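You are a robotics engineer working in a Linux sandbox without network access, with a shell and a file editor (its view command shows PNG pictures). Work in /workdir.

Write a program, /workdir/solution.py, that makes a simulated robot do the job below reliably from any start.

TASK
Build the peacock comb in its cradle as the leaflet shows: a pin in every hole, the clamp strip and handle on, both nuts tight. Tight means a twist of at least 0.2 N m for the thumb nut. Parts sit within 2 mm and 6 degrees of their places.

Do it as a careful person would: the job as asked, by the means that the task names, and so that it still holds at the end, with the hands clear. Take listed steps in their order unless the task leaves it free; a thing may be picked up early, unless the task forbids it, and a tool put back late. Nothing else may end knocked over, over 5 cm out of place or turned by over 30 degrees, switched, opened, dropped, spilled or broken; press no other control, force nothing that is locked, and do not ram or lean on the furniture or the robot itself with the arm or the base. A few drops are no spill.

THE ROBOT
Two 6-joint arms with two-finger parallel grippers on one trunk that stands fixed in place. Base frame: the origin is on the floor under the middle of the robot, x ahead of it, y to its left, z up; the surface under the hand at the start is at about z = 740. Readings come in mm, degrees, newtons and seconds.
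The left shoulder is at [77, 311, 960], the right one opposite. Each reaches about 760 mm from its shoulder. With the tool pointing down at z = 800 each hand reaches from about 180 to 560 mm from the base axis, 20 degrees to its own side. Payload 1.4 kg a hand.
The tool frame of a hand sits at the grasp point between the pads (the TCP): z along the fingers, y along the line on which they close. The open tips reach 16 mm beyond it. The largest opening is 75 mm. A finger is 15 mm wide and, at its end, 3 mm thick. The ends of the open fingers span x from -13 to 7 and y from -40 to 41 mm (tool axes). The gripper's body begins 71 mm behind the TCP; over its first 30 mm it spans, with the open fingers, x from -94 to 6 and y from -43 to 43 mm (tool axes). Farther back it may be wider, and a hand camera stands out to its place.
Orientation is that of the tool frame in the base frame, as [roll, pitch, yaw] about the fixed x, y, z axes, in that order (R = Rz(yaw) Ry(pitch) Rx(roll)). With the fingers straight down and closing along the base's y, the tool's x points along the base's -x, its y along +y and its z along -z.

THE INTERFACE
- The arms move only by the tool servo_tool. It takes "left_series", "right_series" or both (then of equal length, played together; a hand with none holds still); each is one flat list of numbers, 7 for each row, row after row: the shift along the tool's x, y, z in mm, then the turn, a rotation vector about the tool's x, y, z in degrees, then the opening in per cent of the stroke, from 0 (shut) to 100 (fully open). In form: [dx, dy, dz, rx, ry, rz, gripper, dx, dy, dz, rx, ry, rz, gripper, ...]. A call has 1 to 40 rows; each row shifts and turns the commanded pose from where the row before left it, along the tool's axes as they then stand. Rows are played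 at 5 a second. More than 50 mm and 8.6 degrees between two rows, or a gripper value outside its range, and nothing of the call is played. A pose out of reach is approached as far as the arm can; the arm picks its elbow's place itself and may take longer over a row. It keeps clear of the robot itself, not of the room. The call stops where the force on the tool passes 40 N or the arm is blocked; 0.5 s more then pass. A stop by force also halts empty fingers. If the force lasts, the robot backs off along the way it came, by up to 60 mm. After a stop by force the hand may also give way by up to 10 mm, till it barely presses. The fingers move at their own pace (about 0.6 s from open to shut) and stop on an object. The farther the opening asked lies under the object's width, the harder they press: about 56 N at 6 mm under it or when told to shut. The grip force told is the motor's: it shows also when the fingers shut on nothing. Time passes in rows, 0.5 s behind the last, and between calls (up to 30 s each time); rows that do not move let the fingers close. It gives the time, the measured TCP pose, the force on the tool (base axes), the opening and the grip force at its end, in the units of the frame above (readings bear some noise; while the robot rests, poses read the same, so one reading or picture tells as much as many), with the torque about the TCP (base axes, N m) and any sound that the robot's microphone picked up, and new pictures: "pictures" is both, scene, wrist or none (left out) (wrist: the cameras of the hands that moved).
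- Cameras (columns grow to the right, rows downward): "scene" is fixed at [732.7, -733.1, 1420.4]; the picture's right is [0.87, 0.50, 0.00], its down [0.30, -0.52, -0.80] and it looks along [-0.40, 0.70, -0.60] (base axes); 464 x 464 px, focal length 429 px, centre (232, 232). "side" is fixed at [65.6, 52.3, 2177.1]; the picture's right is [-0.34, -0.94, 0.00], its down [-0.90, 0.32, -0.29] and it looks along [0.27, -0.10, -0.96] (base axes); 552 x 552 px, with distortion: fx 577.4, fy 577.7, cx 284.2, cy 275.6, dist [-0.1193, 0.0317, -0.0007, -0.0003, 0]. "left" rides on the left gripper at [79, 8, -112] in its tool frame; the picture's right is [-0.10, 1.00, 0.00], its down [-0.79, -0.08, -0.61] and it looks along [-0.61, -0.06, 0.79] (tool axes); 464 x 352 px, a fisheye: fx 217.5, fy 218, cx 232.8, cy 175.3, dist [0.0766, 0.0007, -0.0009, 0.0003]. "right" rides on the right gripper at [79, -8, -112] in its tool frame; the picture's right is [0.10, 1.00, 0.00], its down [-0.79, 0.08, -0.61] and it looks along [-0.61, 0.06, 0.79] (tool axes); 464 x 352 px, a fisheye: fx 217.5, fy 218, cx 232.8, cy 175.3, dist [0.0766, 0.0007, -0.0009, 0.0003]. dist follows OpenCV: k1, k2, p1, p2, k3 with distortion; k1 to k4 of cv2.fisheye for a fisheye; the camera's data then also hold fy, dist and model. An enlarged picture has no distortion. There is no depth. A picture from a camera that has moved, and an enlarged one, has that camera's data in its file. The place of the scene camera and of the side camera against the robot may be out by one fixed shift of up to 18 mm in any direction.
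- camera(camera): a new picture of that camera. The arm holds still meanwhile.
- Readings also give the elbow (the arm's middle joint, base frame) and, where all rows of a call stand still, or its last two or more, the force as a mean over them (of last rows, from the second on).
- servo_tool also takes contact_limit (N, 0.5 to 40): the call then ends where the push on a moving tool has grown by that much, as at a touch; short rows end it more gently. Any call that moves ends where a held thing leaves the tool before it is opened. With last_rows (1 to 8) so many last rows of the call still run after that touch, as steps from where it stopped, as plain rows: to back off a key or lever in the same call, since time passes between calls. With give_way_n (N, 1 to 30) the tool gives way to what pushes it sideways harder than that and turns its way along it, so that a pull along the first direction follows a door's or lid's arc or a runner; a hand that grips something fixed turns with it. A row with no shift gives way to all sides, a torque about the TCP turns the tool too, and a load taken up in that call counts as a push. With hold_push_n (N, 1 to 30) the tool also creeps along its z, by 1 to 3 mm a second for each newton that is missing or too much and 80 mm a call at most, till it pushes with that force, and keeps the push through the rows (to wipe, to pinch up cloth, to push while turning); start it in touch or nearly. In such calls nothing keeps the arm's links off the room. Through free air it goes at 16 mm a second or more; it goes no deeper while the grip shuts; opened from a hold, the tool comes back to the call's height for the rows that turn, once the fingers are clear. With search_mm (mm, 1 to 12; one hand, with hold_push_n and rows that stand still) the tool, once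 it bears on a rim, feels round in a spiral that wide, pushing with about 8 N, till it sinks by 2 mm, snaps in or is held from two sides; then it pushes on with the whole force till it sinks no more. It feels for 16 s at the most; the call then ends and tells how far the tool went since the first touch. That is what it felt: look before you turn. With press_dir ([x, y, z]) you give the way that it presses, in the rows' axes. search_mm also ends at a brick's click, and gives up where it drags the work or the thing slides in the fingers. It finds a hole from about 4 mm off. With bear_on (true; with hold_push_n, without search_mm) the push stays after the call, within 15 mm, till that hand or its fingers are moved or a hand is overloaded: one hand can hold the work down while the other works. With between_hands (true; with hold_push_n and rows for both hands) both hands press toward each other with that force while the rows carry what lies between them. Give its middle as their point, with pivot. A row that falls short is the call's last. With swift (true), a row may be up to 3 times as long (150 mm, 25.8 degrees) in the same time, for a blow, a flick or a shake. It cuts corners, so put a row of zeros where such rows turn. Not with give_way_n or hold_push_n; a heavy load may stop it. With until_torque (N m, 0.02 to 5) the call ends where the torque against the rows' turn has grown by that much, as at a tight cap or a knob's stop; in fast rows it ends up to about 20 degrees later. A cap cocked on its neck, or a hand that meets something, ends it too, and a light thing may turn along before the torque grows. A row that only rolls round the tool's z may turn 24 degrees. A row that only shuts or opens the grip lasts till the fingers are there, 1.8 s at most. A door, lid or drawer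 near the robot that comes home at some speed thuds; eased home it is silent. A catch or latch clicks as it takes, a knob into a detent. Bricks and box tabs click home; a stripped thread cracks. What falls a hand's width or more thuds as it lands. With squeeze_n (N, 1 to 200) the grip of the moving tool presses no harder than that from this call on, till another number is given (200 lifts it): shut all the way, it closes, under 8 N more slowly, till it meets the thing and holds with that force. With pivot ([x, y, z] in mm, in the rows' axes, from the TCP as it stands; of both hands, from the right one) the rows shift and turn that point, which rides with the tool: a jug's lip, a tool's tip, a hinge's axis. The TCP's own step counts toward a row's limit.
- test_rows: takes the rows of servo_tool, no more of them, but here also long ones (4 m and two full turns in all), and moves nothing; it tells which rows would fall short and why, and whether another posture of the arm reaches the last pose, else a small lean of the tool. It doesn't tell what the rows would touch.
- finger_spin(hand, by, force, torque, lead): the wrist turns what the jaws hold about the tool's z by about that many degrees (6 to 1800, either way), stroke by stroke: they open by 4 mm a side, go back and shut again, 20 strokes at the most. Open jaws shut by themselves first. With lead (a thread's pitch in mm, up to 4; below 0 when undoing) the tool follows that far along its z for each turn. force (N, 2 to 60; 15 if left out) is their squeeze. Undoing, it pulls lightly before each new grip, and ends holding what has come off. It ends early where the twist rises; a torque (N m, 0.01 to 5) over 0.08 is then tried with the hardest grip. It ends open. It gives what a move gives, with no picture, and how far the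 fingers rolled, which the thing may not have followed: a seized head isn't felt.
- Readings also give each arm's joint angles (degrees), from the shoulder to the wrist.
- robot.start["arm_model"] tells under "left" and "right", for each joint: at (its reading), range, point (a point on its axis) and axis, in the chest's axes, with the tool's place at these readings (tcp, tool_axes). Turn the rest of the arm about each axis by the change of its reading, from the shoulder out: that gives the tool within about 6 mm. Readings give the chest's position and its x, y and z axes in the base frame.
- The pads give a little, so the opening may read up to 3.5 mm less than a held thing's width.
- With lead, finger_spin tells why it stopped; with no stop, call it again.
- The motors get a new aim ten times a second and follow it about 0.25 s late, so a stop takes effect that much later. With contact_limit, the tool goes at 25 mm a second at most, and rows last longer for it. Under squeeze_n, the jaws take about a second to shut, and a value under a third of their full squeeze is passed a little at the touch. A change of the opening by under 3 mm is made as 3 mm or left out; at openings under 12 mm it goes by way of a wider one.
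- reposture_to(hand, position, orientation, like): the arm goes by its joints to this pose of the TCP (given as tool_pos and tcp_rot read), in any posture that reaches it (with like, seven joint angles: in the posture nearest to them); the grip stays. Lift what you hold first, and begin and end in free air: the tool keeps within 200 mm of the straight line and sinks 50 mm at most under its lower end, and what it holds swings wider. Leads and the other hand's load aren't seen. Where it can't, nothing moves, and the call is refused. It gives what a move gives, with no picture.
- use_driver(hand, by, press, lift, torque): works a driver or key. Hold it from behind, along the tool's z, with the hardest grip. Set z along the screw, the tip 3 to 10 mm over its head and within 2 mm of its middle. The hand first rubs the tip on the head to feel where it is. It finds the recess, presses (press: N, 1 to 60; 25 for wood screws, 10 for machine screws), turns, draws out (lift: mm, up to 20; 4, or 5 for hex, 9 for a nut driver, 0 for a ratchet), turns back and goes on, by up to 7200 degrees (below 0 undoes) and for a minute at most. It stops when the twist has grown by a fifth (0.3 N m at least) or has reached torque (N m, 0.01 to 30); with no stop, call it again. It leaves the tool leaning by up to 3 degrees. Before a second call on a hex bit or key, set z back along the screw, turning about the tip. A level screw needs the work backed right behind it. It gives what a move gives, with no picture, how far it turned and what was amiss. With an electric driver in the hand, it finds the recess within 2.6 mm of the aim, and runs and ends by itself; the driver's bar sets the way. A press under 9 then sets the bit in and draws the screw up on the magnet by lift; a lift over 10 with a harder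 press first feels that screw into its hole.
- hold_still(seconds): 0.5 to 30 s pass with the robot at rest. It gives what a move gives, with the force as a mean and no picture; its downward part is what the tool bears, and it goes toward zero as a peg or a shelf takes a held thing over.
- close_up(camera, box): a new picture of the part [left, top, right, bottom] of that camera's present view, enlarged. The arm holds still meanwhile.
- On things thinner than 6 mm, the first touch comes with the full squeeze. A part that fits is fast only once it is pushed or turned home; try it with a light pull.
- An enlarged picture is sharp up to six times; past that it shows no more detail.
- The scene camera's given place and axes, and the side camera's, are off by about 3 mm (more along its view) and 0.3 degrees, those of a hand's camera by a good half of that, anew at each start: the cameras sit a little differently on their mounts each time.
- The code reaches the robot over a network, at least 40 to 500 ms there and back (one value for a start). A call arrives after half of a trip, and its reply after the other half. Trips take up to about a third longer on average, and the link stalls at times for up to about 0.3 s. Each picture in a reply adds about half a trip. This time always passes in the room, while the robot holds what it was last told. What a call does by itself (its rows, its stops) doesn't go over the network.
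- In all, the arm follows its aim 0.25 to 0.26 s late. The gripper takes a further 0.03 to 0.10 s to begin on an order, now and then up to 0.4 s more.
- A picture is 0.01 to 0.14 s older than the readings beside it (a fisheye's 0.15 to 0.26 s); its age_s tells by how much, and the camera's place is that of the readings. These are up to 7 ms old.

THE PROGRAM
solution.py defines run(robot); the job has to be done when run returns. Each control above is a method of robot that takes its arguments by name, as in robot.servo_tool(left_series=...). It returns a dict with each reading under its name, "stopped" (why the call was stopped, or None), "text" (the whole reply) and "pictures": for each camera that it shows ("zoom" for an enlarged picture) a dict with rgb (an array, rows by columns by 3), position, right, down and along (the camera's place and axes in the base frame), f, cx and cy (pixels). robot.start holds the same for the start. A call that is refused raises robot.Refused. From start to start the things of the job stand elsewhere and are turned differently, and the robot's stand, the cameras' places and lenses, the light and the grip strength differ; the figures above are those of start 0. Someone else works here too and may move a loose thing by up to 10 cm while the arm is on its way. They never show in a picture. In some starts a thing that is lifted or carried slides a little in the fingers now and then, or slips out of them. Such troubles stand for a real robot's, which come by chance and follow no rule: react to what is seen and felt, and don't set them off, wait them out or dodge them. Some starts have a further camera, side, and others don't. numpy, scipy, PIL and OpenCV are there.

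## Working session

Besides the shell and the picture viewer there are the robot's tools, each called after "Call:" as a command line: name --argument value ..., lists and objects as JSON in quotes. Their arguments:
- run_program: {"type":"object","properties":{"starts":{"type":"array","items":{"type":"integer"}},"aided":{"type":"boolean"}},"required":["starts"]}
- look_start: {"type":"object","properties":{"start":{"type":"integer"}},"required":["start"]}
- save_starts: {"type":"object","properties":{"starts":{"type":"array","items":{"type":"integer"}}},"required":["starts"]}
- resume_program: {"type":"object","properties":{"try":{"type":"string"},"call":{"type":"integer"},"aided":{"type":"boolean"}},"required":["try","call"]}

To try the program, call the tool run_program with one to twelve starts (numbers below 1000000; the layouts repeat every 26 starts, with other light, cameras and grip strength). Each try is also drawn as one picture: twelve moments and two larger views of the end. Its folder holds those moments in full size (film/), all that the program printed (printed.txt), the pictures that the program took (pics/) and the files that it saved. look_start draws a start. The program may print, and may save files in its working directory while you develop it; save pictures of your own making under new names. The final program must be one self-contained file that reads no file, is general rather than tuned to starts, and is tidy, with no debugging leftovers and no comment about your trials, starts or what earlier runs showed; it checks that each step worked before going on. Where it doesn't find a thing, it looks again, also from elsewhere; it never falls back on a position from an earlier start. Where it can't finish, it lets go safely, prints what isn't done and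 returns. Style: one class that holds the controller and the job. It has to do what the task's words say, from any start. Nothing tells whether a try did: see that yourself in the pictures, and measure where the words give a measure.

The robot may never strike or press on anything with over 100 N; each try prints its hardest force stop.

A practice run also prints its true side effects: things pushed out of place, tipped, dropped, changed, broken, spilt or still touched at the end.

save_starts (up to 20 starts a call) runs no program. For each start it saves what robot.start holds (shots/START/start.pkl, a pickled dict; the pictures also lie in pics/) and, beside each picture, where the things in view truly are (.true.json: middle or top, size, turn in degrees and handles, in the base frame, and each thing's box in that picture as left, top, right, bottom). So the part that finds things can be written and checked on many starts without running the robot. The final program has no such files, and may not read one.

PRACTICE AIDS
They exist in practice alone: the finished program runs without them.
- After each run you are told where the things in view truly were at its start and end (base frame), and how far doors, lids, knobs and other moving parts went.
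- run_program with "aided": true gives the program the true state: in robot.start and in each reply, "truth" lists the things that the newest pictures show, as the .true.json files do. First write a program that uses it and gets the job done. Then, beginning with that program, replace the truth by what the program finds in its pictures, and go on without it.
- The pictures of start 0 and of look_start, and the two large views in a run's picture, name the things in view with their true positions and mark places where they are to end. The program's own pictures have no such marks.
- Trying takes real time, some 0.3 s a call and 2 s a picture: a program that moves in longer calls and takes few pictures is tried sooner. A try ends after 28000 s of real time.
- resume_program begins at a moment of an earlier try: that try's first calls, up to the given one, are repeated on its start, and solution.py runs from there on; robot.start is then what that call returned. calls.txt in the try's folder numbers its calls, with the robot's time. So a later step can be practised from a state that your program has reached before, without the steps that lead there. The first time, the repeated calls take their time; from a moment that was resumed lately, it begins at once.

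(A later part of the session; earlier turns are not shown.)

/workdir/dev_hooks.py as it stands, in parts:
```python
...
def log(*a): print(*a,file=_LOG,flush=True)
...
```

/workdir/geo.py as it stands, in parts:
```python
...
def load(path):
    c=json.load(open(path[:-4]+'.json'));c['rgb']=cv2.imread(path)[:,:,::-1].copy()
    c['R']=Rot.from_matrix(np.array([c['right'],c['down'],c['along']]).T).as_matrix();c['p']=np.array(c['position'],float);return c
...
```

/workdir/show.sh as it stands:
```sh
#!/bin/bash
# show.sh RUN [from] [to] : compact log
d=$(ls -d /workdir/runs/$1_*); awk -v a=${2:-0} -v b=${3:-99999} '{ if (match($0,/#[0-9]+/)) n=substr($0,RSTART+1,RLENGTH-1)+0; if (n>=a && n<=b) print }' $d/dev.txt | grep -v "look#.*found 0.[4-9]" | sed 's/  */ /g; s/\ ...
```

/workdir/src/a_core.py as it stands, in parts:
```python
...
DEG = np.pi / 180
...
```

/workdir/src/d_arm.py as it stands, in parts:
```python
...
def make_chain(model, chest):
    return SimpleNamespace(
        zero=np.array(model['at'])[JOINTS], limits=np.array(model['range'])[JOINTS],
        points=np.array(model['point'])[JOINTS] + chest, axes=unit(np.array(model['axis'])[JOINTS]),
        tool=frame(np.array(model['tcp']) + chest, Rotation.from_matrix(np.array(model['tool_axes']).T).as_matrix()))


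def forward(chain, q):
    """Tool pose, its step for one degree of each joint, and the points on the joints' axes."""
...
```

```bash
cd /workdir && ./show.sh 020 118 177 | grep -v "snap\|511.0, -12\|512.0, -12" | cut -c1-150 | awk '/TRUE/{printf "%s |", substr($0,12); next} {print}' | cut -c1-250
```

```text
#118 l t1198 r27 at [-2.8 102.3 856.7] err [0.1 -1.5 3.6 -0.1 -0.2 0.2] dq [8.9 1.5 -2.5 1.8 51. 134.4] F [-0.2, 0.6, -0.5] [-0.02, 0.07, -0.04] gap 3
 strip [511.0, -21.0, 825.0] -90.0 0 [821.0, 829.0] {} | nut [511.0, 87.0, 840.0] -7.0 0 [832.0, 847.0] {} |#119 l t1200 r1 at [-2.8 102.6 856.7] err [0.2 -1.2 3.6 -0.5 -0.2 -0.1] dq [0. 0.5 0. 0. 0.4 0.] F [-1.5, 1.1, 0.2] [-0.05, 0.01, -0.01] gap 3
 strip [511.0, -21.0, 825.0] -90.0 0 [821.0, 829.0] {} | nut [511.0, 87.0, 840.0] -7.0 0 [832.0, 847.0] {} |#120 l t1201 r1 at [-3.6 104.3 854.1] err [-0.6 0.6 1. 0.1 0.1 0.2] dq [0. 0.5 0. 0. 0.3 0.] F [-0.3, 1.2, -0.8] [-0.02, 0.01, -0.01] gap 37.6
 strip [511.0, -21.0, 825.0] -90.0 0 [821.0, 829.0] {} | nut [511.0, 87.0, 840.0] -7.0 0 [832.0, 847.0] {} |#121 l t1203 r1 at [-3. 103.7 855.4] err [0.2 -0.1 1.3 -0. -0. 0.1] dq [0. 0. 0. 0. 0. 0.9] F [-2.1, 1.5, -1.5] [-0.06, -0.04, -0.01] gap 37.6
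 strip [511.0, -21.0, 825.0] -90.0 0 [821.0, 829.0] {} | nut [511.0, 87.0, 840.0] -7.0 0 [832.0, 847.0] {} |#122 l t1204 r1 at [-3.4 103.9 854.3] err [-0.2 0.1 1.1 -0. -0. 0.] dq [0. 0.3 0. 0. 0. 0.3] F [-3.1, 3.5, 0.5] [0.01, 0.0, -0.03] gap 37.6 0.
 strip [511.0, -21.0, 825.0] -90.0 0 [821.0, 829.0] {} | nut [511.0, 87.0, 840.0] -7.0 0 [832.0, 847.0] {} |#123 l t1206 r0 at [-4.1 104.3 853.5] err [-0.7 0.5 -0.8 0.1 0.2 0.] dq F [-3.8, 3.3, 0.1] [-0.04, -0.12, 0.0] gap 24.5 56.9
 strip [511.0, -21.0, 825.0] -90.0 0 [821.0, 829.0] {} | nut [511.0, 87.0, 840.0] -136.0 0 [832.0, 847.0] {} |#124 l t1212 r26 at [-0.6 112.3 853.1] err [0.3 0.4 0.9 0.4 0.2 0.1] dq [-9.2 -2.3 4.7 -5. -52.1 -134.5] F [-5.2, 1.0, -0.7] [-0.04, -0.14, 
STROKE 129.91936768792812 True
 strip [511.0, -21.0, 825.0] -90.0 0 [821.0, 829.0] {} | nut [511.0, 87.0, 840.0] -136.0 0 [832.0, 847.0] {} |#125 l t1215 r0 at [0.1 112.8 853.1] err [0.6 0.4 -0.1 0. -0.1 0.1] dq F [0.3, -0.4, -0.8] [-0.01, 0.04, 0.0] gap 38.3 0.0
 measure nut [0.17 106.7 832.28] [-0.91 0.21 -31.06] moved [-0.39 -0.02 0.17 -0.1 0.17 -0.] found 0.36 n 277 [0.09 0.14 0.07 0.36 0.45 0.01]
STATE 127
 strip [511.0, -21.0, 825.0] -90.0 0 [821.0, 829.0] {} | nut [511.0, 87.0, 840.0] -136.0 0 [832.0, 847.0] {} |#128 l t1223 r27 at [-3.2 102.4 856.7] err [0.2 -1.4 3.8 0. -0.1 0.2] dq [9.1 1.3 -2.5 2.5 51.3 132.6] F [-0.3, 0.8, 0.3] [-0.03, 0.04, -0.0
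 strip [511.0, -21.0, 825.0] -90.0 0 [821.0, 829.0] {} | nut [511.0, 87.0, 840.0] -136.0 0 [832.0, 847.0] {} |#129 l t1225 r1 at [-3.6 103.8 855.1] err [-0.1 0.1 2.1 -0. -0.1 0.1] dq [0. 0.5 0. 0. 0.3 0.] F [-1.4, 0.9, 1.2] [-0.03, -0.01, -0.06] gap 
 strip [511.0, -21.0, 825.0] -90.0 0 [821.0, 829.0] {} | nut [511.0, 87.0, 840.0] -136.0 0 [832.0, 847.0] {} |#130 l t1227 r1 at [-4.3 104.1 852.7] err [-0.8 0.4 -0.3 0.2 0.4 0.] dq [0. 0.3 0. 0. 0. 0.7] F [-4.2, 3.1, -1.4] [0.0, -0.02, -0.05] gap 38
 strip [511.0, -21.0, 825.0] -90.0 0 [821.0, 829.0] {} | nut [511.0, 87.0, 840.0] -136.0 0 [832.0, 847.0] {} |#131 l t1228 r1 at [-3.4 103.3 855.4] err [0.4 -0.2 2.7 0. 0. -0.2] dq [0. 0. 0. 0. 0. 0.9] F [-0.6, 1.1, 0.7] [0.01, 0.02, -0.08] gap 38.3 
 strip [511.0, -21.0, 825.0] -90.0 0 [821.0, 829.0] {} | nut [511.0, 87.0, 840.0] -136.0 0 [832.0, 847.0] {} |#132 l t1230 r1 at [-3.9 103.5 854.7] err [-0.1 0. 1.6 0.1 0.1 0.] dq [0. 0.3 0. 0. 0. 0.2] F [-3.6, 2.7, -0.8] [0.02, -0.01, -0.01] gap 38.
 strip [511.0, -21.0, 825.0] -90.0 0 [821.0, 829.0] {} | nut [512.0, 87.0, 840.0] -136.0 0 [832.0, 847.0] {} |#133 l t1231 r0 at [-3.8 104. 854.6] err [0.1 0.5 -0. 0.1 -0.1 0.2] dq F [0.9, 0.1, 3.2] [-0.09, -0.11, -0.03] gap 24.7 55.9
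 strip [511.0, -21.0, 825.0] -90.0 0 [821.0, 829.0] {} | nut [511.0, 87.0, 839.0] 95.0 0 [832.0, 847.0] {} |#134 l t1238 r26 at [-1. 112.7 854.5] err [-0.2 1.1 1.2 0.4 0.1 1.] dq [-9.2 -3.4 6.9 -7.2 -52.1 -134.5] F [-4.8, 2.6, -1.6] [0.04, 0.02, 0.08
STROKE 129.03118151691297 True
 strip [511.0, -21.0, 825.0] -90.0 0 [821.0, 829.0] {} | nut [511.0, 87.0, 839.0] 95.0 0 [832.0, 847.0] {} |#135 l t1240 r0 at [-0.9 112.7 854.7] err [0.1 -0.1 0.2 0. 0. 0.1] dq F [-0.2, -1.0, -1.0] [-0.01, 0.0, -0.02] gap 37.6 0.1
STATE 135
 strip [511.0, -21.0, 825.0] -90.0 0 [821.0, 829.0] {} | nut [511.0, 87.0, 839.0] 95.0 0 [832.0, 847.0] {} |#136 l t1247 r26 at [-3.4 102.9 855.2] err [-0.1 -0.9 2.7 0.1 0.3 -0.1] dq [9. 2.4 -4.1 4. 50.8 131.] F [-3.8, 3.4, -0.9] [-0.05, 0.01, -0.03]
 strip [511.0, -21.0, 825.0] -90.0 0 [821.0, 829.0] {} | nut [511.0, 87.0, 839.0] 95.0 0 [832.0, 847.0] {} |#137 l t1249 r1 at [-3.5 103.6 854.4] err [-0.2 -0.1 1.8 -0. 0.1 0.3] dq [0. 0.3 0. 0. 0.3 0.5] F [-3.8, 3.3, -0.9] [-0.06, 0.04, -0.06] gap 3
 strip [511.0, -21.0, 825.0] -90.0 0 [821.0, 829.0] {} | nut [511.0, 87.0, 839.0] 95.0 0 [832.0, 847.0] {} |#138 l t1250 r1 at [-3.9 103.6 854.1] err [-0.2 0.1 1.4 0.1 0.2 -0.1] dq [0. 0.2 0. 0. 0. 0.4] F [-3.3, 3.3, -1.1] [-0.06, 0.04, -0.02] gap 37
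 strip [512.0, -21.0, 825.0] -90.0 0 [821.0, 829.0] {} | nut [512.0, 87.0, 839.0] 95.0 0 [832.0, 847.0] {} |#139 l t1252 r0 at [-4.1 104.2 854.1] err [-0.2 0.6 0. 0.2 -0.1 0.2] dq F [-1.2, 0.8, 0.0] [-0.01, 0.04, -0.03] gap 24.7 55.5
 strip [511.0, -21.0, 825.0] -90.0 0 [821.0, 830.0] {} | nut [512.0, 88.0, 839.0] 33.0 0 [832.0, 847.0] {} | nut [510.0, -128.0, 840.0] -172.0 0 [832.0, 847.0] {} |#140 l t1259 r26 at [-1.3 113.3 854.5] err [-0.3 1.6 1.8 0.6 1. 2.9] dq [-9.1 -3.1 6.3
STROKE 127.11196368724202 True
 strip [511.0, -21.0, 825.0] -90.0 0 [821.0, 830.0] {} | nut [512.0, 88.0, 839.0] 32.0 0 [832.0, 847.0] {} | nut [510.0, -128.0, 840.0] -172.0 0 [832.0, 847.0] {} |#141 l t1260 r0 at [0.1 112.5 855.2] err [1.4 -0.8 0.6 -0.2 -0.9 -2.1] dq F [-4.0, 1.3
STATE 141
 strip [511.0, -21.0, 825.0] -90.0 0 [821.0, 830.0] {} | nut [512.0, 88.0, 839.0] 32.0 0 [832.0, 847.0] {} | nut [510.0, -128.0, 840.0] -172.0 0 [832.0, 847.0] {} |#142 l t1267 r27 at [-2.4 102.1 855.3] err [0.9 -1.7 3.1 -0. -0.3 -0.] dq [9. 1.9 -3. 
 strip [511.0, -21.0, 825.0] -90.0 0 [821.0, 830.0] {} | nut [512.0, 88.0, 839.0] 32.0 0 [832.0, 847.0] {} | nut [510.0, -128.0, 840.0] -172.0 0 [832.0, 847.0] {} |#143 l t1269 r1 at [-2.6 102.6 853.5] err [0.5 -1. 1.4 -0.1 0.1 0.1] dq [0. 0.4 0. 0. 
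 strip [511.0, -21.0, 825.0] -90.0 0 [821.0, 830.0] {} | nut [512.0, 88.0, 839.0] 32.0 0 [832.0, 847.0] {} | nut [510.0, -128.0, 840.0] -172.0 0 [832.0, 847.0] {} |#144 l t1271 r2 at [-3.5 101.4 856.3] err [-0.7 -2.4 3.6 0.1 -0.2 0.1] dq [-0.6 0. 0. 
 strip [511.0, -21.0, 825.0] -90.0 0 [821.0, 830.0] {} | nut [512.0, 88.0, 839.0] 32.0 0 [832.0, 847.0] {} | nut [510.0, -128.0, 840.0] -172.0 0 [832.0, 847.0] {} |#145 l t1272 r1 at [-2.4 103.3 853.9] err [0.6 -0.3 1.7 0.1 -0.1 0.1] dq [0. 0.5 0. 0.
 strip [511.0, -21.0, 825.0] -90.0 0 [821.0, 830.0] {} | nut [512.0, 88.0, 839.0] 32.0 0 [832.0, 847.0] {} | nut [510.0, -128.0, 840.0] -172.0 0 [832.0, 847.0] {} |#146 l t1274 r1 at [-2.3 103.1 853.9] err [0.5 -0.6 1.7 -0. 0.1 0.] dq [0. 0.2 0. 0. 0
 strip [511.0, -21.0, 825.0] -90.0 0 [821.0, 830.0] {} | nut [512.0, 88.0, 839.0] 32.0 0 [832.0, 847.0] {} | nut [510.0, -128.0, 840.0] -172.0 0 [832.0, 847.0] {} |#147 l t1276 r1 at [-1.9 103. 854.6] err [0.9 -0.5 2.4 0.1 0.1 -0.2] dq [0. 0.2 0. 0. 
 strip [511.0, -21.0, 825.0] -90.0 0 [821.0, 830.0] {} | nut [512.0, 88.0, 839.0] 32.0 0 [832.0, 847.0] {} | nut [510.0, -128.0, 840.0] -172.0 0 [832.0, 847.0] {} |#148 l t1278 r1 at [-1.3 102.7 855.6] err [1.2 -0.8 3.5 -0.1 -0.1 0.1] dq [0. 0.3 0. 0
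 strip [511.0, -21.0, 825.0] -90.0 0 [821.0, 830.0] {} | nut [512.0, 88.0, 839.0] 32.0 0 [832.0, 847.0] {} | nut [510.0, -128.0, 840.0] -172.0 0 [832.0, 847.0] {} |#149 l t1279 r2 at [-3.2 103.2 856.] err [0. -0.1 3.5 -0. 0. 0.1] dq [0. 0. 0.7 0. 0. 
 strip [511.0, -21.0, 825.0] -90.0 0 [821.0, 830.0] {} | nut [512.0, 88.0, 839.0] 32.0 0 [832.0, 847.0] {} | nut [510.0, -128.0, 840.0] -172.0 0 [832.0, 847.0] {} |#150 l t1281 r2 at [-2.8 103.7 855.] err [0.2 0.1 2.5 0.1 0. 0.2] dq [0. 0.5 0. 0. 0.2
 strip [511.0, -21.0, 825.0] -90.0 1 [821.0, 830.0] {} | nut [511.0, 88.0, 839.0] 33.0 0 [832.0, 847.0] {} |#151 l t1282 r0 at [-3.3 104.3 855.4] err [-0.5 0.6 0.5 0.1 0.1 0.2] dq F [-5.0, 3.6, -0.1] [-0.13, -0.09, 0.02] gap 24.7 56.6
 strip [511.0, -21.0, 825.0] -90.0 1 [821.0, 830.0] {} | nut [511.0, 88.0, 840.0] 30.0 1 [832.0, 847.0] {} | nut [510.0, -128.0, 840.0] -172.0 1 [832.0, 848.0] {} |#152 l t1289 r26 at [-2.2 114.3 855.7] err [-1.3 2.4 1.6 0.3 1.5 3.1] dq [-8.6 -6.8 13
STROKE 126.85237646846657 True
 strip [511.0, -21.0, 825.0] -90.0 0 [821.0, 830.0] {} | nut [512.0, 88.0, 839.0] 30.0 0 [832.0, 847.0] {} |#153 l t1291 r0 at [1. 113.4 857.2] err [3.2 -0.9 1.5 -0.1 -1.2 -2.3] dq F [-1.2, 0.4, -0.2] [0.06, 0.03, 0.06] gap 37.6 0.0
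STATE 153
 strip [511.0, -21.0, 825.0] -90.0 0 [821.0, 830.0] {} | nut [512.0, 88.0, 839.0] 30.0 0 [832.0, 847.0] {} |#154 l t1297 r26 at [-2.5 102.2 854.2] err [0.9 -1.7 2.4 -0.1 -0.2 0.1] dq [8.8 3.2 -4.7 4.7 49.7 131.4] F [-3.7, 3.0, 0.0] [-0.03, 0.0, -0.02
 strip [511.0, -21.0, 825.0] -90.0 0 [821.0, 830.0] {} | nut [512.0, 88.0, 839.0] 30.0 0 [832.0, 847.0] {} |#155 l t1299 r1 at [-2.1 102.7 854.4] err [0.9 -0.9 2.6 -0.2 -0.1 0.2] dq [0. 0.3 0. 0. 0.2 -0.9] F [-1.4, 0.9, 0.3] [-0.04, 0.0, 0.02] gap 37
 strip [511.0, -21.0, 825.0] -90.0 0 [821.0, 830.0] {} | nut [512.0, 88.0, 839.0] 30.0 0 [832.0, 847.0] {} |#156 l t1301 r1 at [-2.9 103.2 853.9] err [0. -0.2 2.2 -0. 0.1 0.1] dq [0. 0.3 0. 0. 0. -0.7] F [-1.2, 1.2, 0.0] [0.0, 0.05, 0.06] gap 37.6 0.
 strip [511.0, -21.0, 825.0] -90.0 0 [821.0, 830.0] {} | nut [512.0, 88.0, 839.0] 30.0 0 [832.0, 847.0] {} |#157 l t1302 r1 at [-3.6 102.8 853.2] err [-0.4 -0.6 1.3 0. 0.1 0.] dq [0. 0.3 0. 0. 0. 0.3] F [-3.9, 2.2, -0.5] [-0.04, -0.02, -0.02] gap 37.
 strip [511.0, -21.0, 825.0] -90.0 0 [821.0, 830.0] {} | nut [512.0, 88.0, 839.0] 30.0 0 [832.0, 847.0] {} |#158 l t1304 r2 at [-2.3 101.8 858.2] err [0.6 -2. 5.7 -0.1 -0.2 -0.] dq [-0.6 0. 0. 0. -1.3 0.4] F [-0.4, -0.5, -0.1] [0.06, 0.01, -0.01] gap
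 strip [511.0, -21.0, 825.0] -90.0 0 [821.0, 830.0] {} | nut [512.0, 88.0, 839.0] 30.0 0 [832.0, 847.0] {} |#159 l t1306 r1 at [-1.9 103.5 855.7] err [0.9 -0.2 3.8 0.1 -0.2 0.1] dq [0. 0.8 0. 0. 0.4 0.] F [-1.9, 0.4, -0.6] [-0.03, 0.06, 0.01] gap 37.
 strip [511.0, -21.0, 825.0] -90.0 0 [821.0, 830.0] {} | nut [512.0, 88.0, 839.0] 30.0 0 [832.0, 847.0] {} |#160 l t1307 r1 at [-1.9 103.3 853.6] err [0.6 -0.5 1.7 0. 0.1 0.1] dq [0. 0.5 0. 0. 0. 0.2] F [-4.3, 2.8, 0.2] [0.01, -0.01, -0.02] gap 37.6 
 strip [511.0, -21.0, 825.0] -90.0 0 [821.0, 830.0] {} | nut [512.0, 88.0, 839.0] 30.0 0 [832.0, 847.0] {} |#161 l t1309 r1 at [-1.9 102.8 853.9] err [0.5 -1. 2. -0. 0. 0.1] dq [0. 0.2 0. 0. 0. -0.4] F [-4.2, 3.0, -0.5] [-0.01, -0.04, 0.01] gap 37.6 
 strip [511.0, -21.0, 825.0] -90.0 0 [821.0, 830.0] {} | nut [512.0, 88.0, 839.0] 30.0 0 [832.0, 847.0] {} |#162 l t1311 r1 at [-1.7 102.8 854.4] err [0.9 -0.5 2.5 -0. -0. 0.] dq [0. 0.2 0. 0. 0. -0.6] F [-4.4, 2.9, -0.6] [-0.02, -0.02, 0.04] gap 37.
 strip [511.0, -21.0, 825.0] -90.0 1 [821.0, 830.0] {} | nut [512.0, 88.0, 839.0] 30.0 1 [832.0, 847.0] {} |#163 l t1312 r0 at [-2.9 104.3 854.5] err [-1.2 1.5 0.1 0.5 0.2 -0.1] dq F [-1.6, 2.2, 1.4] [-0.12, -0.06, 0.05] gap 24.7 56.4
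 strip [510.0, -21.0, 826.0] -90.0 2 [821.0, 831.0] {} | nut [510.0, 87.0, 840.0] 28.0 2 [832.0, 848.0] {} | nut [509.0, -129.0, 841.0] -172.0 2 [833.0, 849.0] {} |#164 l t1319 r26 at [-2.3 113.4 854.7] err [-1.9 1.6 1.5 0.3 1.4 3.2] dq [-8.4 -7.3 13
STROKE 126.80065512719877 True
 strip [511.0, -21.0, 825.0] -90.0 0 [821.0, 830.0] {} | nut [511.0, 87.0, 839.0] 28.0 0 [832.0, 847.0] {} |#165 l t1320 r0 at [0.3 113.1 855.7] err [2.6 -0.2 1. 0.2 -1.3 -2.5] dq F [-3.2, 0.9, -1.2] [0.04, 0.05, 0.04] gap 37.6 0.1
STATE 165
 strip [511.0, -21.0, 825.0] -90.0 0 [821.0, 830.0] {} | nut [511.0, 87.0, 839.0] 28.0 0 [832.0, 847.0] {} |#166 l t1328 r27 at [-1.4 101.1 854.3] err [1.9 -2.7 2.8 0.1 -0. 0.2] dq [8.5 3.4 -5.2 4.7 49.3 134.] F [-2.7, 1.8, 0.5] [-0.08, 0.05, -0.04] 
 strip [511.0, -21.0, 825.0] -90.0 0 [821.0, 830.0] {} | nut [512.0, 87.0, 839.0] 28.0 0 [832.0, 847.0] {} |#167 l t1330 r3 at [0.2 101.2 856.4] err [2.9 -2.2 5.1 -0.3 -0.3 0.1] dq [0. 0.4 0. 0. 0.2 -2.2] F [0.3, 0.7, 1.2] [-0.04, 0.02, 0.01] gap 37.
 strip [511.0, -21.0, 825.0] -90.0 0 [821.0, 830.0] {} | nut [512.0, 87.0, 839.0] 28.0 0 [832.0, 847.0] {} |#168 l t1332 r2 at [-1.4 103.3 856.8] err [1.6 -0.3 5.4 0.1 -0.3 0.1] dq [0. 0. 1.1 0. 0.3 1.6] F [1.7, -0.4, 0.5] [-0.07, 0.07, -0.02] gap 37
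 strip [511.0, -21.0, 825.0] -90.0 0 [821.0, 830.0] {} | nut [512.0, 87.0, 839.0] 28.0 0 [832.0, 847.0] {} |#169 l t1333 r1 at [-1. 101.8 857.] err [1.9 -1.6 5.5 -0.2 -0.2 0.1] dq [0. 0.6 0. 0. -0.2 -0.3] F [-0.5, 0.4, 1.0] [0.04, 0.03, 0.01] gap 37.
 strip [511.0, -21.0, 825.0] -90.0 0 [820.0, 829.0] {} | nut [511.0, 87.0, 839.0] 28.0 0 [832.0, 847.0] {} |#170 l t1335 r2 at [-0.7 101.7 856.1] err [1.9 -1.4 4.7 -0.2 -0.2 0.3] dq [0. 0.7 0. 0. 0. -1.2] F [-3.1, 2.1, 0.2] [-0.04, 0.0, 0.04] gap 37.
 strip [511.0, -21.0, 825.0] -90.0 0 [821.0, 830.0] {} | nut [512.0, 87.0, 839.0] 28.0 0 [832.0, 847.0] {} |#171 l t1337 r3 at [-1.7 102.4 858.8] err [1.3 -1. 7. -0.2 -0.2 0.2] dq [0. 0. 1. 0. 0.3 2.2] F [-0.3, 0.1, -0.1] [-0.03, 0.04, -0.04] gap 37.
 strip [511.0, -21.0, 825.0] -90.0 0 [821.0, 830.0] {} | nut [512.0, 87.0, 839.0] 28.0 0 [832.0, 847.0] {} |#172 l t1339 r1 at [-2.1 102.5 855.1] err [0.9 -0.7 3.5 -0. -0. 0.] dq [0. 0.9 0. 0. 0. 0.] F [-4.2, 2.8, -0.8] [-0.04, -0.03, -0.01] gap 37.6
 strip [511.0, -21.0, 825.0] -90.0 0 [821.0, 830.0] {} | nut [512.0, 87.0, 839.0] 28.0 0 [832.0, 847.0] {} |#173 l t1340 r1 at [-1.7 102.1 856.2] err [1.1 -0.8 4.6 -0. -0.1 -0.] dq [0. 0.4 0. 0. 0. 0.] F [-3.8, 3.0, 0.2] [0.01, 0.0, -0.02] gap 37.6 0
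 strip [511.0, -21.0, 825.0] -90.0 0 [821.0, 830.0] {} | nut [512.0, 87.0, 839.0] 28.0 0 [832.0, 847.0] {} |#174 l t1342 r1 at [-1.6 102. 856.4] err [1.1 -0.9 4.7 -0.1 -0.2 0.1] dq [0. 0.6 0. 0. 0. -0.3] F [-4.6, 3.6, 0.2] [-0.02, -0.01, 0.03] gap 37
 strip [511.0, -21.0, 825.0] -90.0 1 [821.0, 830.0] {} | nut [511.0, 88.0, 839.0] 28.0 0 [832.0, 847.0] {} |#175 l t1343 r0 at [-3.5 103.6 856.4] err [-1.8 1.6 0. 0.6 0.4 0.] dq F [-5.3, 4.3, -1.0] [-0.16, -0.08, 0.04] gap 24.7 55.6
 !! call 176 servo_tool stopped in row 22 (left hand): the held thing left the tool; the commanded pose is now the measured one ['stopped in row 22 (l
 strip [600.0, -23.0, 802.0] -91.0 159 [791.0, 812.0] {} | nut [597.0, 85.0, 788.0] 156.0 159 [775.0, 801.0] {} | nut [593.0, -131.0, 788.0] -11.0 159 [776.0, 800.0] {} |#176 l t1348 r26 at [1. 109.4 861.5] err [2.6 -2. 6.4 -0.3 -0.5 30.6] dq [-8.6 -
STROKE 99.36006119218398 False
 strip [636.0, -23.0, 772.0] -83.0 95 [749.0, 794.0] {} | nut [609.0, 83.0, 773.0] 109.0 95 [756.0, 790.0] {} | nut [634.0, -132.0, 766.0] -49.0 95 [751.0, 782.0] {} |#177 l t1350 r0 at [0.7 108.1 861.8] err [-0.3 -1.2 0.3 0.1 -0.1 -0.1] dq F [0.3, -
```

View /workdir/runs/020_start0/film.png

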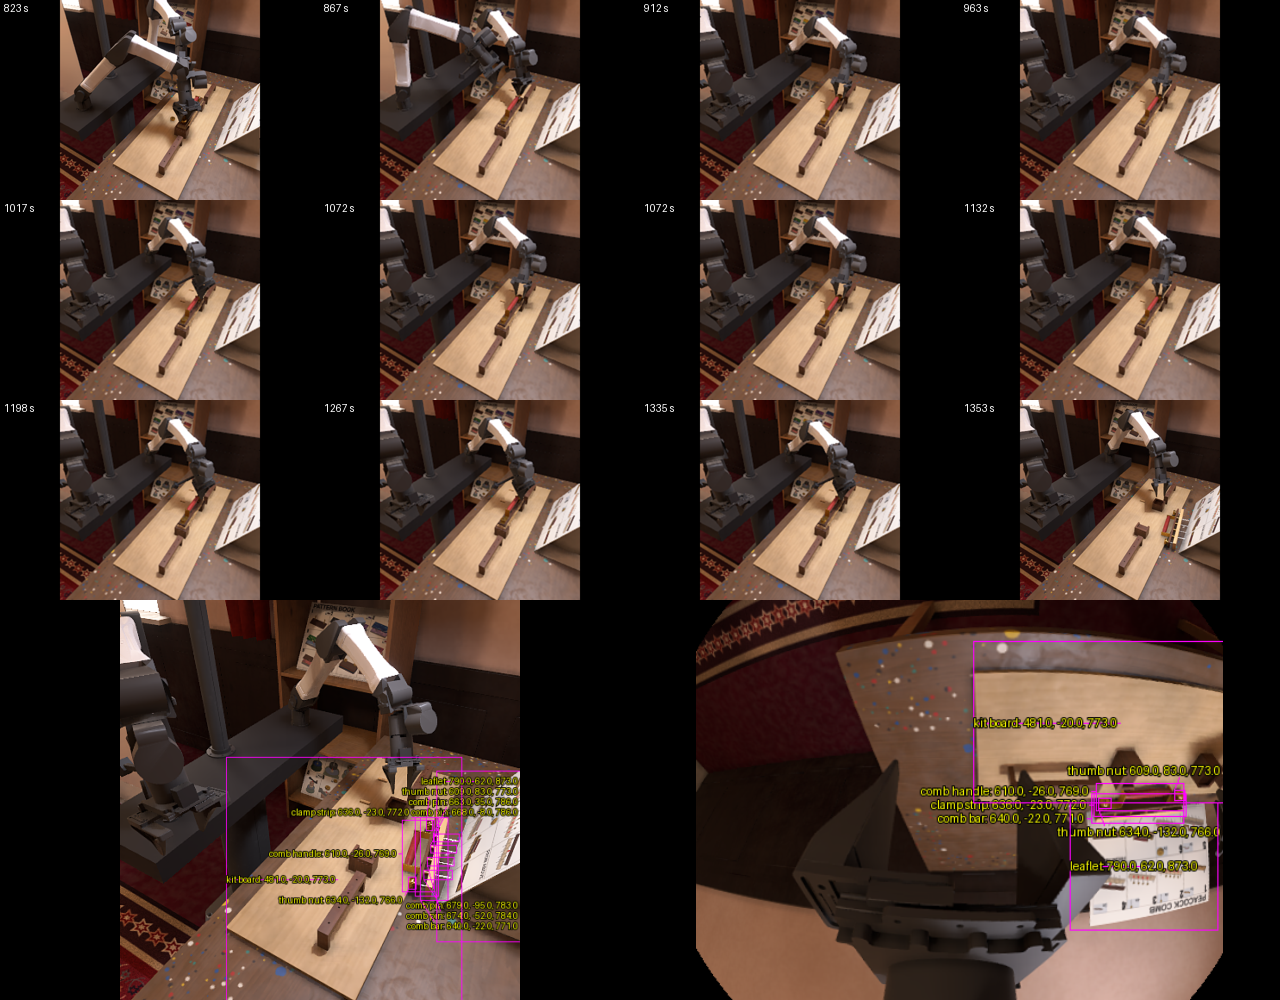

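```bash
cd /workdir && grep -E "^#(111|117|116|124|134|140|141|152|153|164|165) " runs/020_start0/dev.txt | sed 's/  */ /g' | cut -c1-260; python3 - <<'EOF'
import pickle,numpy as np
np.set_printoptions(precision=2,suppress=True,linewidth=200)
D=pickle.load(open('runs/020_start0/log.pkl','rb'))
for d in D:
    if d['kind']=='play' and len(d['path'])==26 and not d['free']: print(d['n'],'cmd-q',d['cmd']-d['q'],'q',d['q'])
EOF
```

```text
#111 l t1169 rows 26 at [ -0. 111.8 853.8] err [-0.3 -0.8 1.1 0.1 0.1 0.2] dq [ -9.5 -1.2 2.6 -2.9 -53. -134.7] F [-4.6, 0.1, -0.5] [0.01, 0.03, 0.01] gap 24.7 55.4
#116 l t1188 rows 26 at [ -0.9 112.6 854.3] err [-0.4 0.7 1.1 0.5 0.3 0.4] dq [ -9.1 -2.4 4.9 -4.5 -51.7 -134.5] F [-4.3, 0.9, -0.8] [0.0, -0.02, 0.09] gap 24.7 55.9
#117 l t1190 rows 0 at [ -0.8 112.5 854.5] err [ 0. -0.1 0.2 0. -0. 0.1] dq F [0.4, -0.3, -0.2] [0.01, 0.02, 0.02] gap 37.6 0.1
#124 l t1212 rows 26 at [ -0.6 112.3 853.1] err [0.3 0.4 0.9 0.4 0.2 0.1] dq [ -9.2 -2.3 4.7 -5. -52.1 -134.5] F [-5.2, 1.0, -0.7] [-0.04, -0.14, 0.04] gap 24.5 56.0
#134 l t1238 rows 26 at [ -1. 112.7 854.5] err [-0.2 1.1 1.2 0.4 0.1 1. ] dq [ -9.2 -3.4 6.9 -7.2 -52.1 -134.5] F [-4.8, 2.6, -1.6] [0.04, 0.02, 0.08] gap 24.7 55.7
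#140 l t1259 rows 26 at [ -1.3 113.3 854.5] err [-0.3 1.6 1.8 0.6 1. 2.9] dq [ -9.1 -3.1 6.3 -6.3 -51.7 -134.5] F [-3.2, 0.2, -0.9] [0.04, 0.08, 0.43] gap 24.7 56.5
#141 l t1260 rows 0 at [ 0.1 112.5 855.2] err [ 1.4 -0.8 0.6 -0.2 -0.9 -2.1] dq F [-4.0, 1.3, -0.4] [0.08, -0.02, 0.05] gap 37.6 0.1
#152 l t1289 rows 26 at [ -2.2 114.3 855.7] err [-1.3 2.4 1.6 0.3 1.5 3.1] dq [ -8.6 -6.8 13.1 -12.8 -50.4 -134.2] F [-3.9, 1.5, -0.2] [0.04, 0.07, 0.49] gap 24.7 55.5
#153 l t1291 rows 0 at [ 1. 113.4 857.2] err [ 3.2 -0.9 1.5 -0.1 -1.2 -2.3] dq F [-1.2, 0.4, -0.2] [0.06, 0.03, 0.06] gap 37.6 0.0
#164 l t1319 rows 26 at [ -2.3 113.4 854.7] err [-1.9 1.6 1.5 0.3 1.4 3.2] dq [ -8.4 -7.3 13.9 -12.6 -49.8 -134.1] F [-4.9, 0.4, -1.9] [0.0, 0.06, 0.48] gap 24.7 55.9
#165 l t1320 rows 0 at [ 0.3 113.1 855.7] err [ 2.6 -0.2 1. 0.2 -1.3 -2.5] dq F [-3.2, 0.9, -1.2] [0.04, 0.05, 0.04] gap 37.6 0.1
36 cmd-q [-0.29  0.61 -0.55  0.73 -0.4  -0.64] q [ 20.38  48.46  64.09  56.17  63.2  -66.73]
43 cmd-q [-0.14  0.71 -0.78  0.62 -0.5  -0.56] q [ 20.48  47.93  64.61  55.9   63.56 -66.46]
48 cmd-q [-0.15  1.04 -1.16  0.95 -0.17 -0.65] q [ 20.33  47.47  65.48  55.02  63.02 -66.52]
52 cmd-q [-0.17  1.17 -1.28  1.03 -0.76 -0.66] q [ 20.51  47.82  64.88  55.61  63.79 -66.1 ]
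57 cmd-q [-0.28  1.35 -1.58  1.34 -0.51 -0.94] q [ 20.47  47.99  65.26  54.95  63.42 -65.66]
63 cmd-q [-0.33  1.25 -1.05  0.8  -0.51 -0.57] q [ 20.47  48.51  64.03  56.22  63.2  -66.92]
71 cmd-q [-0.28  1.34 -1.29  1.04 -0.65 -1.01] q [ 20.74  47.44  65.97  54.46  63.98 -65.98]
77 cmd-q [-0.12  1.37 -1.34  1.13 -0.68 -0.95] q [ 20.38  47.79  65.79  54.41  63.5  -65.1 ]
83 cmd-q [-0.16  1.15 -1.01  0.78 -0.57 -0.74] q [ 20.49  48.01  65.09  55.38  63.5  -66.75]
88 cmd-q [-0.17  1.04 -0.67  0.43 -0.58 -0.63] q [ 20.41  47.89  65.46  54.68  63.49 -64.82]
93 cmd-q [-0.24  0.96 -0.38  0.23 -0.6  -0.47] q [ 20.44  48.9   63.77  56.11  63.38 -65.68]
101 cmd-q [-0.1   1.23 -0.74  0.51 -0.52 -0.8 ] q [ 20.45  47.42  66.39  53.97  63.61 -65.63]
106 cmd-q [-0.3   1.1  -0.66  0.33 -0.56 -0.77] q [ 20.59  48.01  65.28  54.87  63.67 -65.27]
111 cmd-q [-0.31  1.16 -0.71  0.5  -0.46 -0.76] q [ 20.46  47.87  65.91  54.04  63.28 -65.21]
116 cmd-q [-0.27  0.8  -0.08 -0.25 -0.8  -0.92] q [ 20.81  47.6   66.1   54.39  64.35 -66.47]
124 cmd-q [-0.23  0.89 -0.01 -0.16 -0.64 -0.51] q [ 20.69  47.66  66.35  53.67  64.14 -64.61]
134 cmd-q [-0.23  1.16 -0.86  0.59 -0.91 -1.42] q [ 20.79  46.62  67.96  52.08  64.63 -63.11]
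140 cmd-q [-0.18  0.75 -0.14  0.13 -1.13 -3.47] q [ 20.8   47.06  67.07  52.89  64.93 -62.02]
152 cmd-q [-0.18  0.65 -0.11 -0.19 -0.89 -3.82] q [ 21.01  45.69  69.25  50.95  65.88 -60.86]
164 cmd-q [-0.3   0.69 -0.35  0.05 -0.91 -4.06] q [ 21.3   45.62  69.54  50.93  66.17 -63.18]
176 cmd-q [ -2.84   5.62  -8.96  14.14 -12.39 -33.26] q [ 24.1   38.34  81.89  33.13  78.18 -32.38]
```

```bash
cd /workdir && python3 - <<'EOF'
import pickle,numpy as np
np.set_printoptions(precision=2,suppress=True,linewidth=200)
D=[d for d in pickle.load(open('runs/020_start0/log.pkl','rb')) if d['kind']=='play' and d['h']=='left']
prev=None
for d in D:
    if 97<=d['n']<=133 or 154<=d['n']<=174:
        want=d['path'][-1]-d['q0'] if len(d['path']) else np.zeros(6)
        print(d['n'],'want',want[1:4],'got',(d['q']-d['q0'])[1:4],'dcmd',(d['cmd']-prev['cmd'])[1:4],'lag',(d['cmd']-d['q'])[1:4],'drag2',d['drag'][1],'tau %.1f'%d['tau'][1]) if d['free'] and len(d['path']) else None
    prev=d
EOF
```

```text
97 want [ 0.05 -0.31  0.43] got [-0.09 -0.77  0.95] dcmd [ 0.08 -0.9   0.83] lag [ 1.07 -0.48  0.21] drag2 [-0.13  0.01  0.88  0.   -0.  ] tau 12.6
98 want [0.4 0.  0. ] got [0.02 0.   0.03] dcmd [ 0.25  0.17 -0.09] lag [ 1.31 -0.31  0.09] drag2 [-0.14  0.02  0.89  0.14 -0.  ] tau 12.6
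99 want [0.38 0.   0.  ] got [ 0.22 -0.01  0.01] dcmd [0.16 0.   0.03] lag [ 1.25 -0.3   0.11] drag2 [-0.14  0.02  0.89  0.18 -0.  ] tau 12.6
103 want [ 1.61 -2.89  2.47] got [ 1.41 -3.13  2.84] dcmd [ 1.33 -3.1   2.66] lag [ 1.15 -0.68  0.34] drag2 [-0.14  0.02  0.89  0.07 -0.  ] tau 12.6
104 want [0.32 0.   0.  ] got [ 0.21 -0.02  0.1 ] dcmd [ 0.2   0.37 -0.23] lag [ 1.14 -0.29  0.01] drag2 [-0.14  0.02  0.9   0.1  -0.  ] tau 12.6
108 want [ 1.06 -1.76  1.47] got [ 0.71 -1.87  1.74] dcmd [ 0.89 -2.02  1.84] lag [ 1.33 -0.8   0.42] drag2 [-0.15  0.02  0.9   0.14 -0.  ] tau 12.6
109 want [0.43 0.   0.  ] got [ 0.41 -0.01 -0.02] dcmd [ 0.22  0.49 -0.32] lag [ 1.14 -0.29  0.12] drag2 [-0.15  0.02  0.9   0.13 -0.  ] tau 12.6
113 want [ 1.23 -2.34  2.18] got [ 1.29 -3.23  2.87] dcmd [ 1.01 -2.53  2.42] lag [ 0.93 -0.   -0.01] drag2 [-0.15  0.02  0.9  -0.02 -0.  ] tau 12.7
114 want [0.44 0.   0.  ] got [ 0.34 -0.17  0.32] dcmd [ 0.47 -0.29  0.09] lag [ 1.06 -0.12 -0.24] drag2 [-0.15  0.02  0.9   0.01 -0.  ] tau 12.7
118 want [ 1.49 -2.46  1.81] got [ 1.55 -3.33  2.71] dcmd [ 1.66 -3.28  2.72] lag [ 0.92  0.   -0.24] drag2 [-0.15  0.02  0.9  -0.02 -0.  ] tau 12.6
119 want [0.46 0.   0.  ] got [ 0.   -0.02  0.02] dcmd [ 0.49 -0.28  0.31] lag [ 1.41 -0.26  0.06] drag2 [-0.15  0.02  0.9   0.1  -0.  ] tau 12.6
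120 want [0.46 0.   0.  ] got [ 0.39 -0.11  0.37] dcmd [ 0.14 -0.02  0.02] lag [ 1.15 -0.17 -0.29] drag2 [-0.15  0.02  0.9   0.11 -0.  ] tau 12.7
121 want [0. 0. 0.] got [-0.03 -0.26  0.28] dcmd [-1.07 -0.11  0.37] lag [ 0.12 -0.02 -0.2 ] drag2 [-0.15  0.02  0.9   0.1  -0.  ] tau 12.7
122 want [0.26 0.   0.  ] got [0.13 0.01 0.11] dcmd [ 1.25 -0.26  0.28] lag [ 1.24 -0.29 -0.03] drag2 [-0.15  0.02  0.9   0.13 -0.  ] tau 12.7
128 want [ 1.28 -2.45  2.47] got [ 1.4  -3.56  3.61] dcmd [ 1.47 -3.4   3.2 ] lag [ 0.87  0.26 -0.52] drag2 [-0.15  0.02  0.9  -0.05 -0.  ] tau 12.6
129 want [0.48 0.   0.  ] got [ 0.27 -0.1   0.27] dcmd [ 0.55 -0.52  0.58] lag [ 1.15 -0.16 -0.21] drag2 [-0.15  0.02  0.9   0.01 -0.  ] tau 12.7
130 want [0.25 0.   0.  ] got [ 0.58 -0.58  0.74] dcmd [ 0.11 -0.1   0.27] lag [ 0.68  0.32 -0.68] drag2 [-0.15  0.02  0.9  -0.07 -0.  ] tau 12.7
131 want [0. 0. 0.] got [-0.   -0.61  0.54] dcmd [-0.59 -0.58  0.74] lag [ 0.09  0.35 -0.48] drag2 [-0.15  0.02  0.9  -0.06 -0.  ] tau 12.7
132 want [0.28 0.   0.  ] got [ 0.33 -0.45  0.53] dcmd [ 1.12 -0.61  0.54] lag [ 0.88  0.19 -0.47] drag2 [-0.15  0.02  0.9  -0.07 -0.  ] tau 12.7
154 want [ 3.2  -4.73  4.72] got [ 3.34 -5.51  5.25] dcmd [ 3.67 -5.98  5.74] lag [0.81 0.01 0.03] drag2 [-0.13  0.01  0.89 -0.05 -0.  ] tau 12.7
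155 want [0.32 0.   0.  ] got [ 0.43 -0.82  0.63] dcmd [ 0.4  -0.2  -0.01] lag [ 0.77  0.63 -0.6 ] drag2 [-0.12  0.01  0.89 -0.08 -0.  ] tau 12.7
156 want [0.32 0.   0.  ] got [ 0.39 -0.64  0.7 ] dcmd [ 0.4  -0.82  0.63] lag [ 0.79  0.44 -0.67] drag2 [-0.12  0.01  0.89 -0.1  -0.  ] tau 12.7
157 want [0.25 0.   0.  ] got [ 0.36 -0.52  0.59] dcmd [ 0.31 -0.64  0.69] lag [ 0.74  0.33 -0.56] drag2 [-0.12  0.01  0.89 -0.12 -0.  ] tau 12.7
158 want [0. 0. 0.] got [-0.01 -1.29  1.14] dcmd [-0.68 -0.52  0.59] lag [ 0.06  1.1  -1.11] drag2 [-0.12  0.01  0.89 -0.1  -0.  ] tau 12.8
159 want [0.78 0.   0.  ] got [ 0.86 -0.98  0.86] dcmd [ 1.57 -1.29  1.14] lag [ 0.76  0.78 -0.83] drag2 [-0.12  0.01  0.89 -0.11 -0.  ] tau 12.8
160 want [0.46 0.   0.  ] got [ 0.77 -0.97  0.79] dcmd [ 0.52 -0.98  0.86] lag [ 0.51  0.78 -0.76] drag2 [-0.12  0.01  0.89 -0.18 -0.  ] tau 12.9
161 want [0.21 0.   0.  ] got [ 0.53 -1.06  0.86] dcmd [ 0.44 -0.97  0.79] lag [ 0.42  0.87 -0.84] drag2 [-0.11  0.01  0.89 -0.25 -0.  ] tau 12.9
162 want [0.24 0.   0.  ] got [ 0.46 -0.98  0.74] dcmd [ 0.49 -1.06  0.86] lag [ 0.45  0.79 -0.71] drag2 [-0.11  0.01  0.89 -0.29 -0.  ] tau 13.0
166 want [ 3.38 -5.21  4.67] got [ 4.23 -7.36  6.14] dcmd [ 3.68 -5.96  5.42] lag [ 0.07  1.4  -0.93] drag2 [-0.1   0.01  0.88 -0.23 -0.  ] tau 12.7
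167 want [0.38 0.   0.  ] got [ 0.78 -1.89  1.13] dcmd [ 0.99 -1.59  0.95] lag [ 0.28  1.71 -1.12] drag2 [-0.1   0.01  0.88 -0.32 -0.  ] tau 12.8
168 want [0.   1.09 0.  ] got [ 0.01 -0.09  0.99] dcmd [-0.26 -0.24  1.13] lag [ 0.02  1.56 -0.97] drag2 [-0.1   0.01  0.88 -0.27 -0.  ] tau 12.8
169 want [0.62 0.   0.  ] got [ 0.84 -1.65  1.22] dcmd [ 1.23 -1.71  0.99] lag [ 0.41  1.5  -1.2 ] drag2 [-0.09  0.01  0.88 -0.31 -0.  ] tau 12.9
170 want [0.67 0.   0.  ] got [ 1.09 -1.84  1.36] dcmd [ 0.85 -1.65  1.22] lag [ 0.17  1.69 -1.35] drag2 [-0.09  0.01  0.88 -0.39 -0.  ] tau 13.0
171 want [0.   0.96 0.  ] got [ 0.02 -0.67  1.43] dcmd [-0.16 -0.21  1.36] lag [-0.01  2.15 -1.41] drag2 [-0.09  0.01  0.88 -0.31 -0.  ] tau 12.9
172 want [0.86 0.   0.  ] got [ 1.13 -1.3   1.04] dcmd [ 1.45 -2.27  1.43] lag [ 0.31  1.17 -1.02] drag2 [-0.08  0.01  0.88 -0.37 -0.  ] tau 13.0
173 want [0.42 0.   0.  ] got [ 0.67 -1.51  1.2 ] dcmd [ 0.63 -1.3   1.04] lag [ 0.27  1.39 -1.19] drag2 [-0.07  0.01  0.88 -0.4  -0.  ] tau 13.1
174 want [0.55 0.   0.  ] got [ 0.63 -1.2   0.95] dcmd [ 0.76 -1.51  1.2 ] lag [ 0.41  1.08 -0.93] drag2 [-0.07  0.01  0.87 -0.39 -0.  ] tau 13.1
```

```bash
cd /workdir && cat > tmp/drift.py <<'EOF'
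import re,sys
exec(open('/workdir/dv.py').read())
st=pickle.load(open('shots/0/start.pkl','rb'))
for run,name in (('020','left'),('012','left'),('012','right')):
    ch=make_chain(st['arm_model'][name],np.array(st['chest position']))
    D=[d for d in pickle.load(open('runs/%s_start0/log.pkl'%run,'rb')) if d['kind']=='play' and d['h']==name]
    FM={}
    for l in open('runs/%s_start0/dev.txt'%run).read().split('\n'):
        m=re.match(r'#(\d+) %s .* F (\[.*?\]) (\[.*?\])'%name[0],l)
        if m: FM[int(m[1])]=np.r_[eval(m[2]),eval(m[3])]
    rows=[]
    for d in D:
        J=forward(ch,d['q'])[1];w=FM[d['n']]
        tau=J[:3].T@w[:3]/DEG/1000+J[3:].T@w[3:]
        rows.append((d['n'],tau,d['cmd']-d['q']))
    tau=np.array([r[1] for r in rows]);lag=np.array([r[2] for r in rows])
    k=np.array([np.polyfit(tau[:40,j],lag[:40,j],1) for j in range(6)])
    print(run,name,'slope',k[:,0],'off',k[:,1])
    res=lag-tau*k[:,0]
    for i in range(0,len(rows)-5,8): print(rows[i][0],res[i:i+8].mean(0),'sd',res[i:i+8].std(0))
EOF
python3 tmp/drift.py
```

```text
020 left slope [-0.24 -0.23 -0.32  0.33  1.82 -2.42] off [-0.    0.69 -0.44  0.24  0.15 -0.03]
4 [ 0.06  0.39 -0.01 -0.41  0.17  0.23] sd [0.12 0.58 0.29 0.52 0.14 0.23]
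17 [ 0.05  0.26 -0.17  0.12  0.25 -0.02] sd [0.06 0.72 0.35 0.4  0.24 0.13]
35 [-0.02  0.56 -0.4   0.36  0.15 -0.1 ] sd [0.19 0.65 0.3  0.32 0.52 0.33]
46 [-0.06  1.02 -0.83  0.55 -0.09 -0.15] sd [0.17 0.28 0.35 0.37 0.5  0.42]
54 [-0.06  1.21 -0.81  0.58  0.25 -0.09] sd [0.15 0.24 0.38 0.37 0.44 0.41]
62 [-0.08  1.11 -0.38  0.17  0.02 -0.27] sd [0.21 0.2  0.44 0.45 0.66 0.41]
72 [-0.05  1.14 -0.72  0.44 -0.01 -0.18] sd [0.13 0.5  0.39 0.43 0.55 0.47]
80 [-0.02  0.93 -0.53  0.26  0.27 -0.13] sd [0.1  0.54 0.25 0.32 0.46 0.39]
88 [-0.1   1.21 -0.29  0.1   0.04 -0.06] sd [0.09 0.2  0.42 0.34 0.55 0.33]
98 [-0.02  1.26 -0.2  -0.09  0.42 -0.21] sd [0.1  0.11 0.25 0.31 0.53 0.25]
106 [-0.16  1.19 -0.31  0.07  0.05 -0.27] sd [0.18 0.18 0.26 0.21 0.47 0.34]
114 [-0.1   0.91  0.1  -0.4   0.12 -0.36] sd [0.13 0.38 0.17 0.2  0.58 0.36]
122 [-0.1   0.93  0.27 -0.51 -0.08 -0.25] sd [0.07 0.36 0.3  0.27 0.4  0.21]
132 [-0.14  0.97  0.33 -0.57 -0.16 -0.41] sd [0.07 0.28 0.6  0.58 0.56 0.51]
140 [-0.23  0.79  0.77 -0.73 -0.14 -0.95] sd [0.17 0.24 0.36 0.38 0.6  0.53]
148 [-0.14  0.66  0.85 -0.88  0.04 -0.82] sd [0.09 0.24 0.35 0.41 0.59 0.66]
156 [-0.22  0.62  1.   -1.07  0.01 -0.61] sd [0.07 0.26 0.25 0.14 0.36 0.41]
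164 [-0.16  0.33  1.37 -1.04  0.03 -0.77] sd [0.09 0.37 0.64 0.41 0.61 0.78]
172 [ -1.11   2.2   -1.81   3.6   -4.25 -11.68] sd [ 1.23  2.46  5.    7.44  5.85 15.15]
012 left slope [-0.36 -0.34 -0.64  0.55  0.23 -5.27] off [ 0.14  0.32 -0.18 -0.12  0.12 -0.02]
1 [ 0.08  0.34 -0.13 -0.1   0.11 -0.05] sd [0.14 0.63 0.14 0.35 0.36 0.19]
20 [ 0.14  0.1  -0.11 -0.03  0.11 -0.01] sd [0.11 0.52 0.34 0.47 0.14 0.4 ]
40 [ 0.22  0.47 -0.04 -0.19  0.21 -0.08] sd [0.13 0.4  0.36 0.46 0.19 0.19]
55 [ 0.11  0.24 -0.24 -0.18  0.05 -0.  ] sd [0.12 0.62 0.34 0.48 0.39 0.22]
168 [ 0.16  0.45 -0.38 -0.08  0.1   0.04] sd [0.14 0.61 0.49 0.5  0.3  0.31]
185 [ 0.2   0.06 -0.11  0.16  0.13  0.05] sd [0.19 0.54 0.48 0.65 0.34 0.17]
198 [ 0.17  0.41 -0.32  0.15  0.05  0.11] sd [0.18 0.65 0.27 0.37 0.06 0.13]
012 right slope [-0.32 -0.87 -0.59  0.5   0.59 -2.01] off [ 0.04 -0.    0.3  -0.42  0.1  -0.01]
2 [ 0.1  -0.07  0.47 -0.65  0.14  0.04] sd [0.12 0.75 0.29 0.35 0.21 0.27]
70 [ 0.08  0.23  0.31 -0.53  0.08 -0.04] sd [0.1  0.54 0.34 0.5  0.11 0.11]
87 [-0.01 -0.04  0.35 -0.58  0.21 -0.  ] sd [0.12 0.34 0.37 0.59 0.23 0.24]
105 [ 0.02  0.04  0.23 -0.27 -0.03 -0.05] sd [0.09 0.25 0.3  0.39 0.14 0.06]
121 [ 0.04 -0.18  0.12 -0.09  0.12 -0.03] sd [0.17 0.6  0.28 0.41 0.19 0.22]
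141 [-0.05  0.01  0.44 -0.53  0.1  -0.09] sd [0.11 0.53 0.41 0.5  0.09 0.17]
159 [  4.08   7.37  10.06 -16.3   -4.65  -3.84] sd [ 4.05  8.48 11.78 16.56  4.98  3.91]
228 [  9.26  18.61  23.02 -29.21 -10.87  -7.92] sd [0.27 6.07 7.46 5.8  0.78 0.32]
237 [-23.24 -11.53   9.69   3.22  -5.34 -21.98] sd [ 8.64 13.12 19.97  8.73  2.81  8.14]
247 [-26.34 -19.55  20.47  -0.11  -5.25 -24.87] sd [0.17 0.25 0.14 0.06 0.1  0.05]
256 [-26.69 -19.78  20.62  -0.06  -5.44 -25.08] sd [0.16 0.17 0.12 0.06 0.1  0.08]
265 [-26.86 -19.99  20.84  -0.08  -5.49 -25.14] sd [0.08 0.18 0.14 0.07 0.05 0.08]
274 [-23.97  -5.23  14.19  -1.86  -6.2  -26.69] sd [ 6.72 14.65 36.32 22.71  0.9  12.23]
294 [-26.49   5.34  18.25 -16.22  -3.37 -31.76] sd [1.22 0.99 1.68 1.51 1.11 0.97]
302 [-12.38  19.55 -10.27  -1.59  -0.4  -18.22] sd [ 8.67 17.02 30.16 12.79  1.84  8.24]
312 [ -6.84  28.85 -27.26   4.79   0.52 -13.06] sd [0.74 1.33 2.93 2.   0.81 0.4 ]
321 [ -6.83  28.52 -26.26   3.87   0.37 -12.98] sd [0.57 0.96 2.55 1.79 0.73 0.31]
330 [ -6.67  28.43 -25.83   3.53   0.42 -12.71] sd [0.51 0.88 2.43 1.69 0.71 0.27]
339 [ -7.72  29.62 -26.18   3.64   0.74 -13.71] sd [ 2.    6.03 12.36  6.23  2.23  1.41]
```

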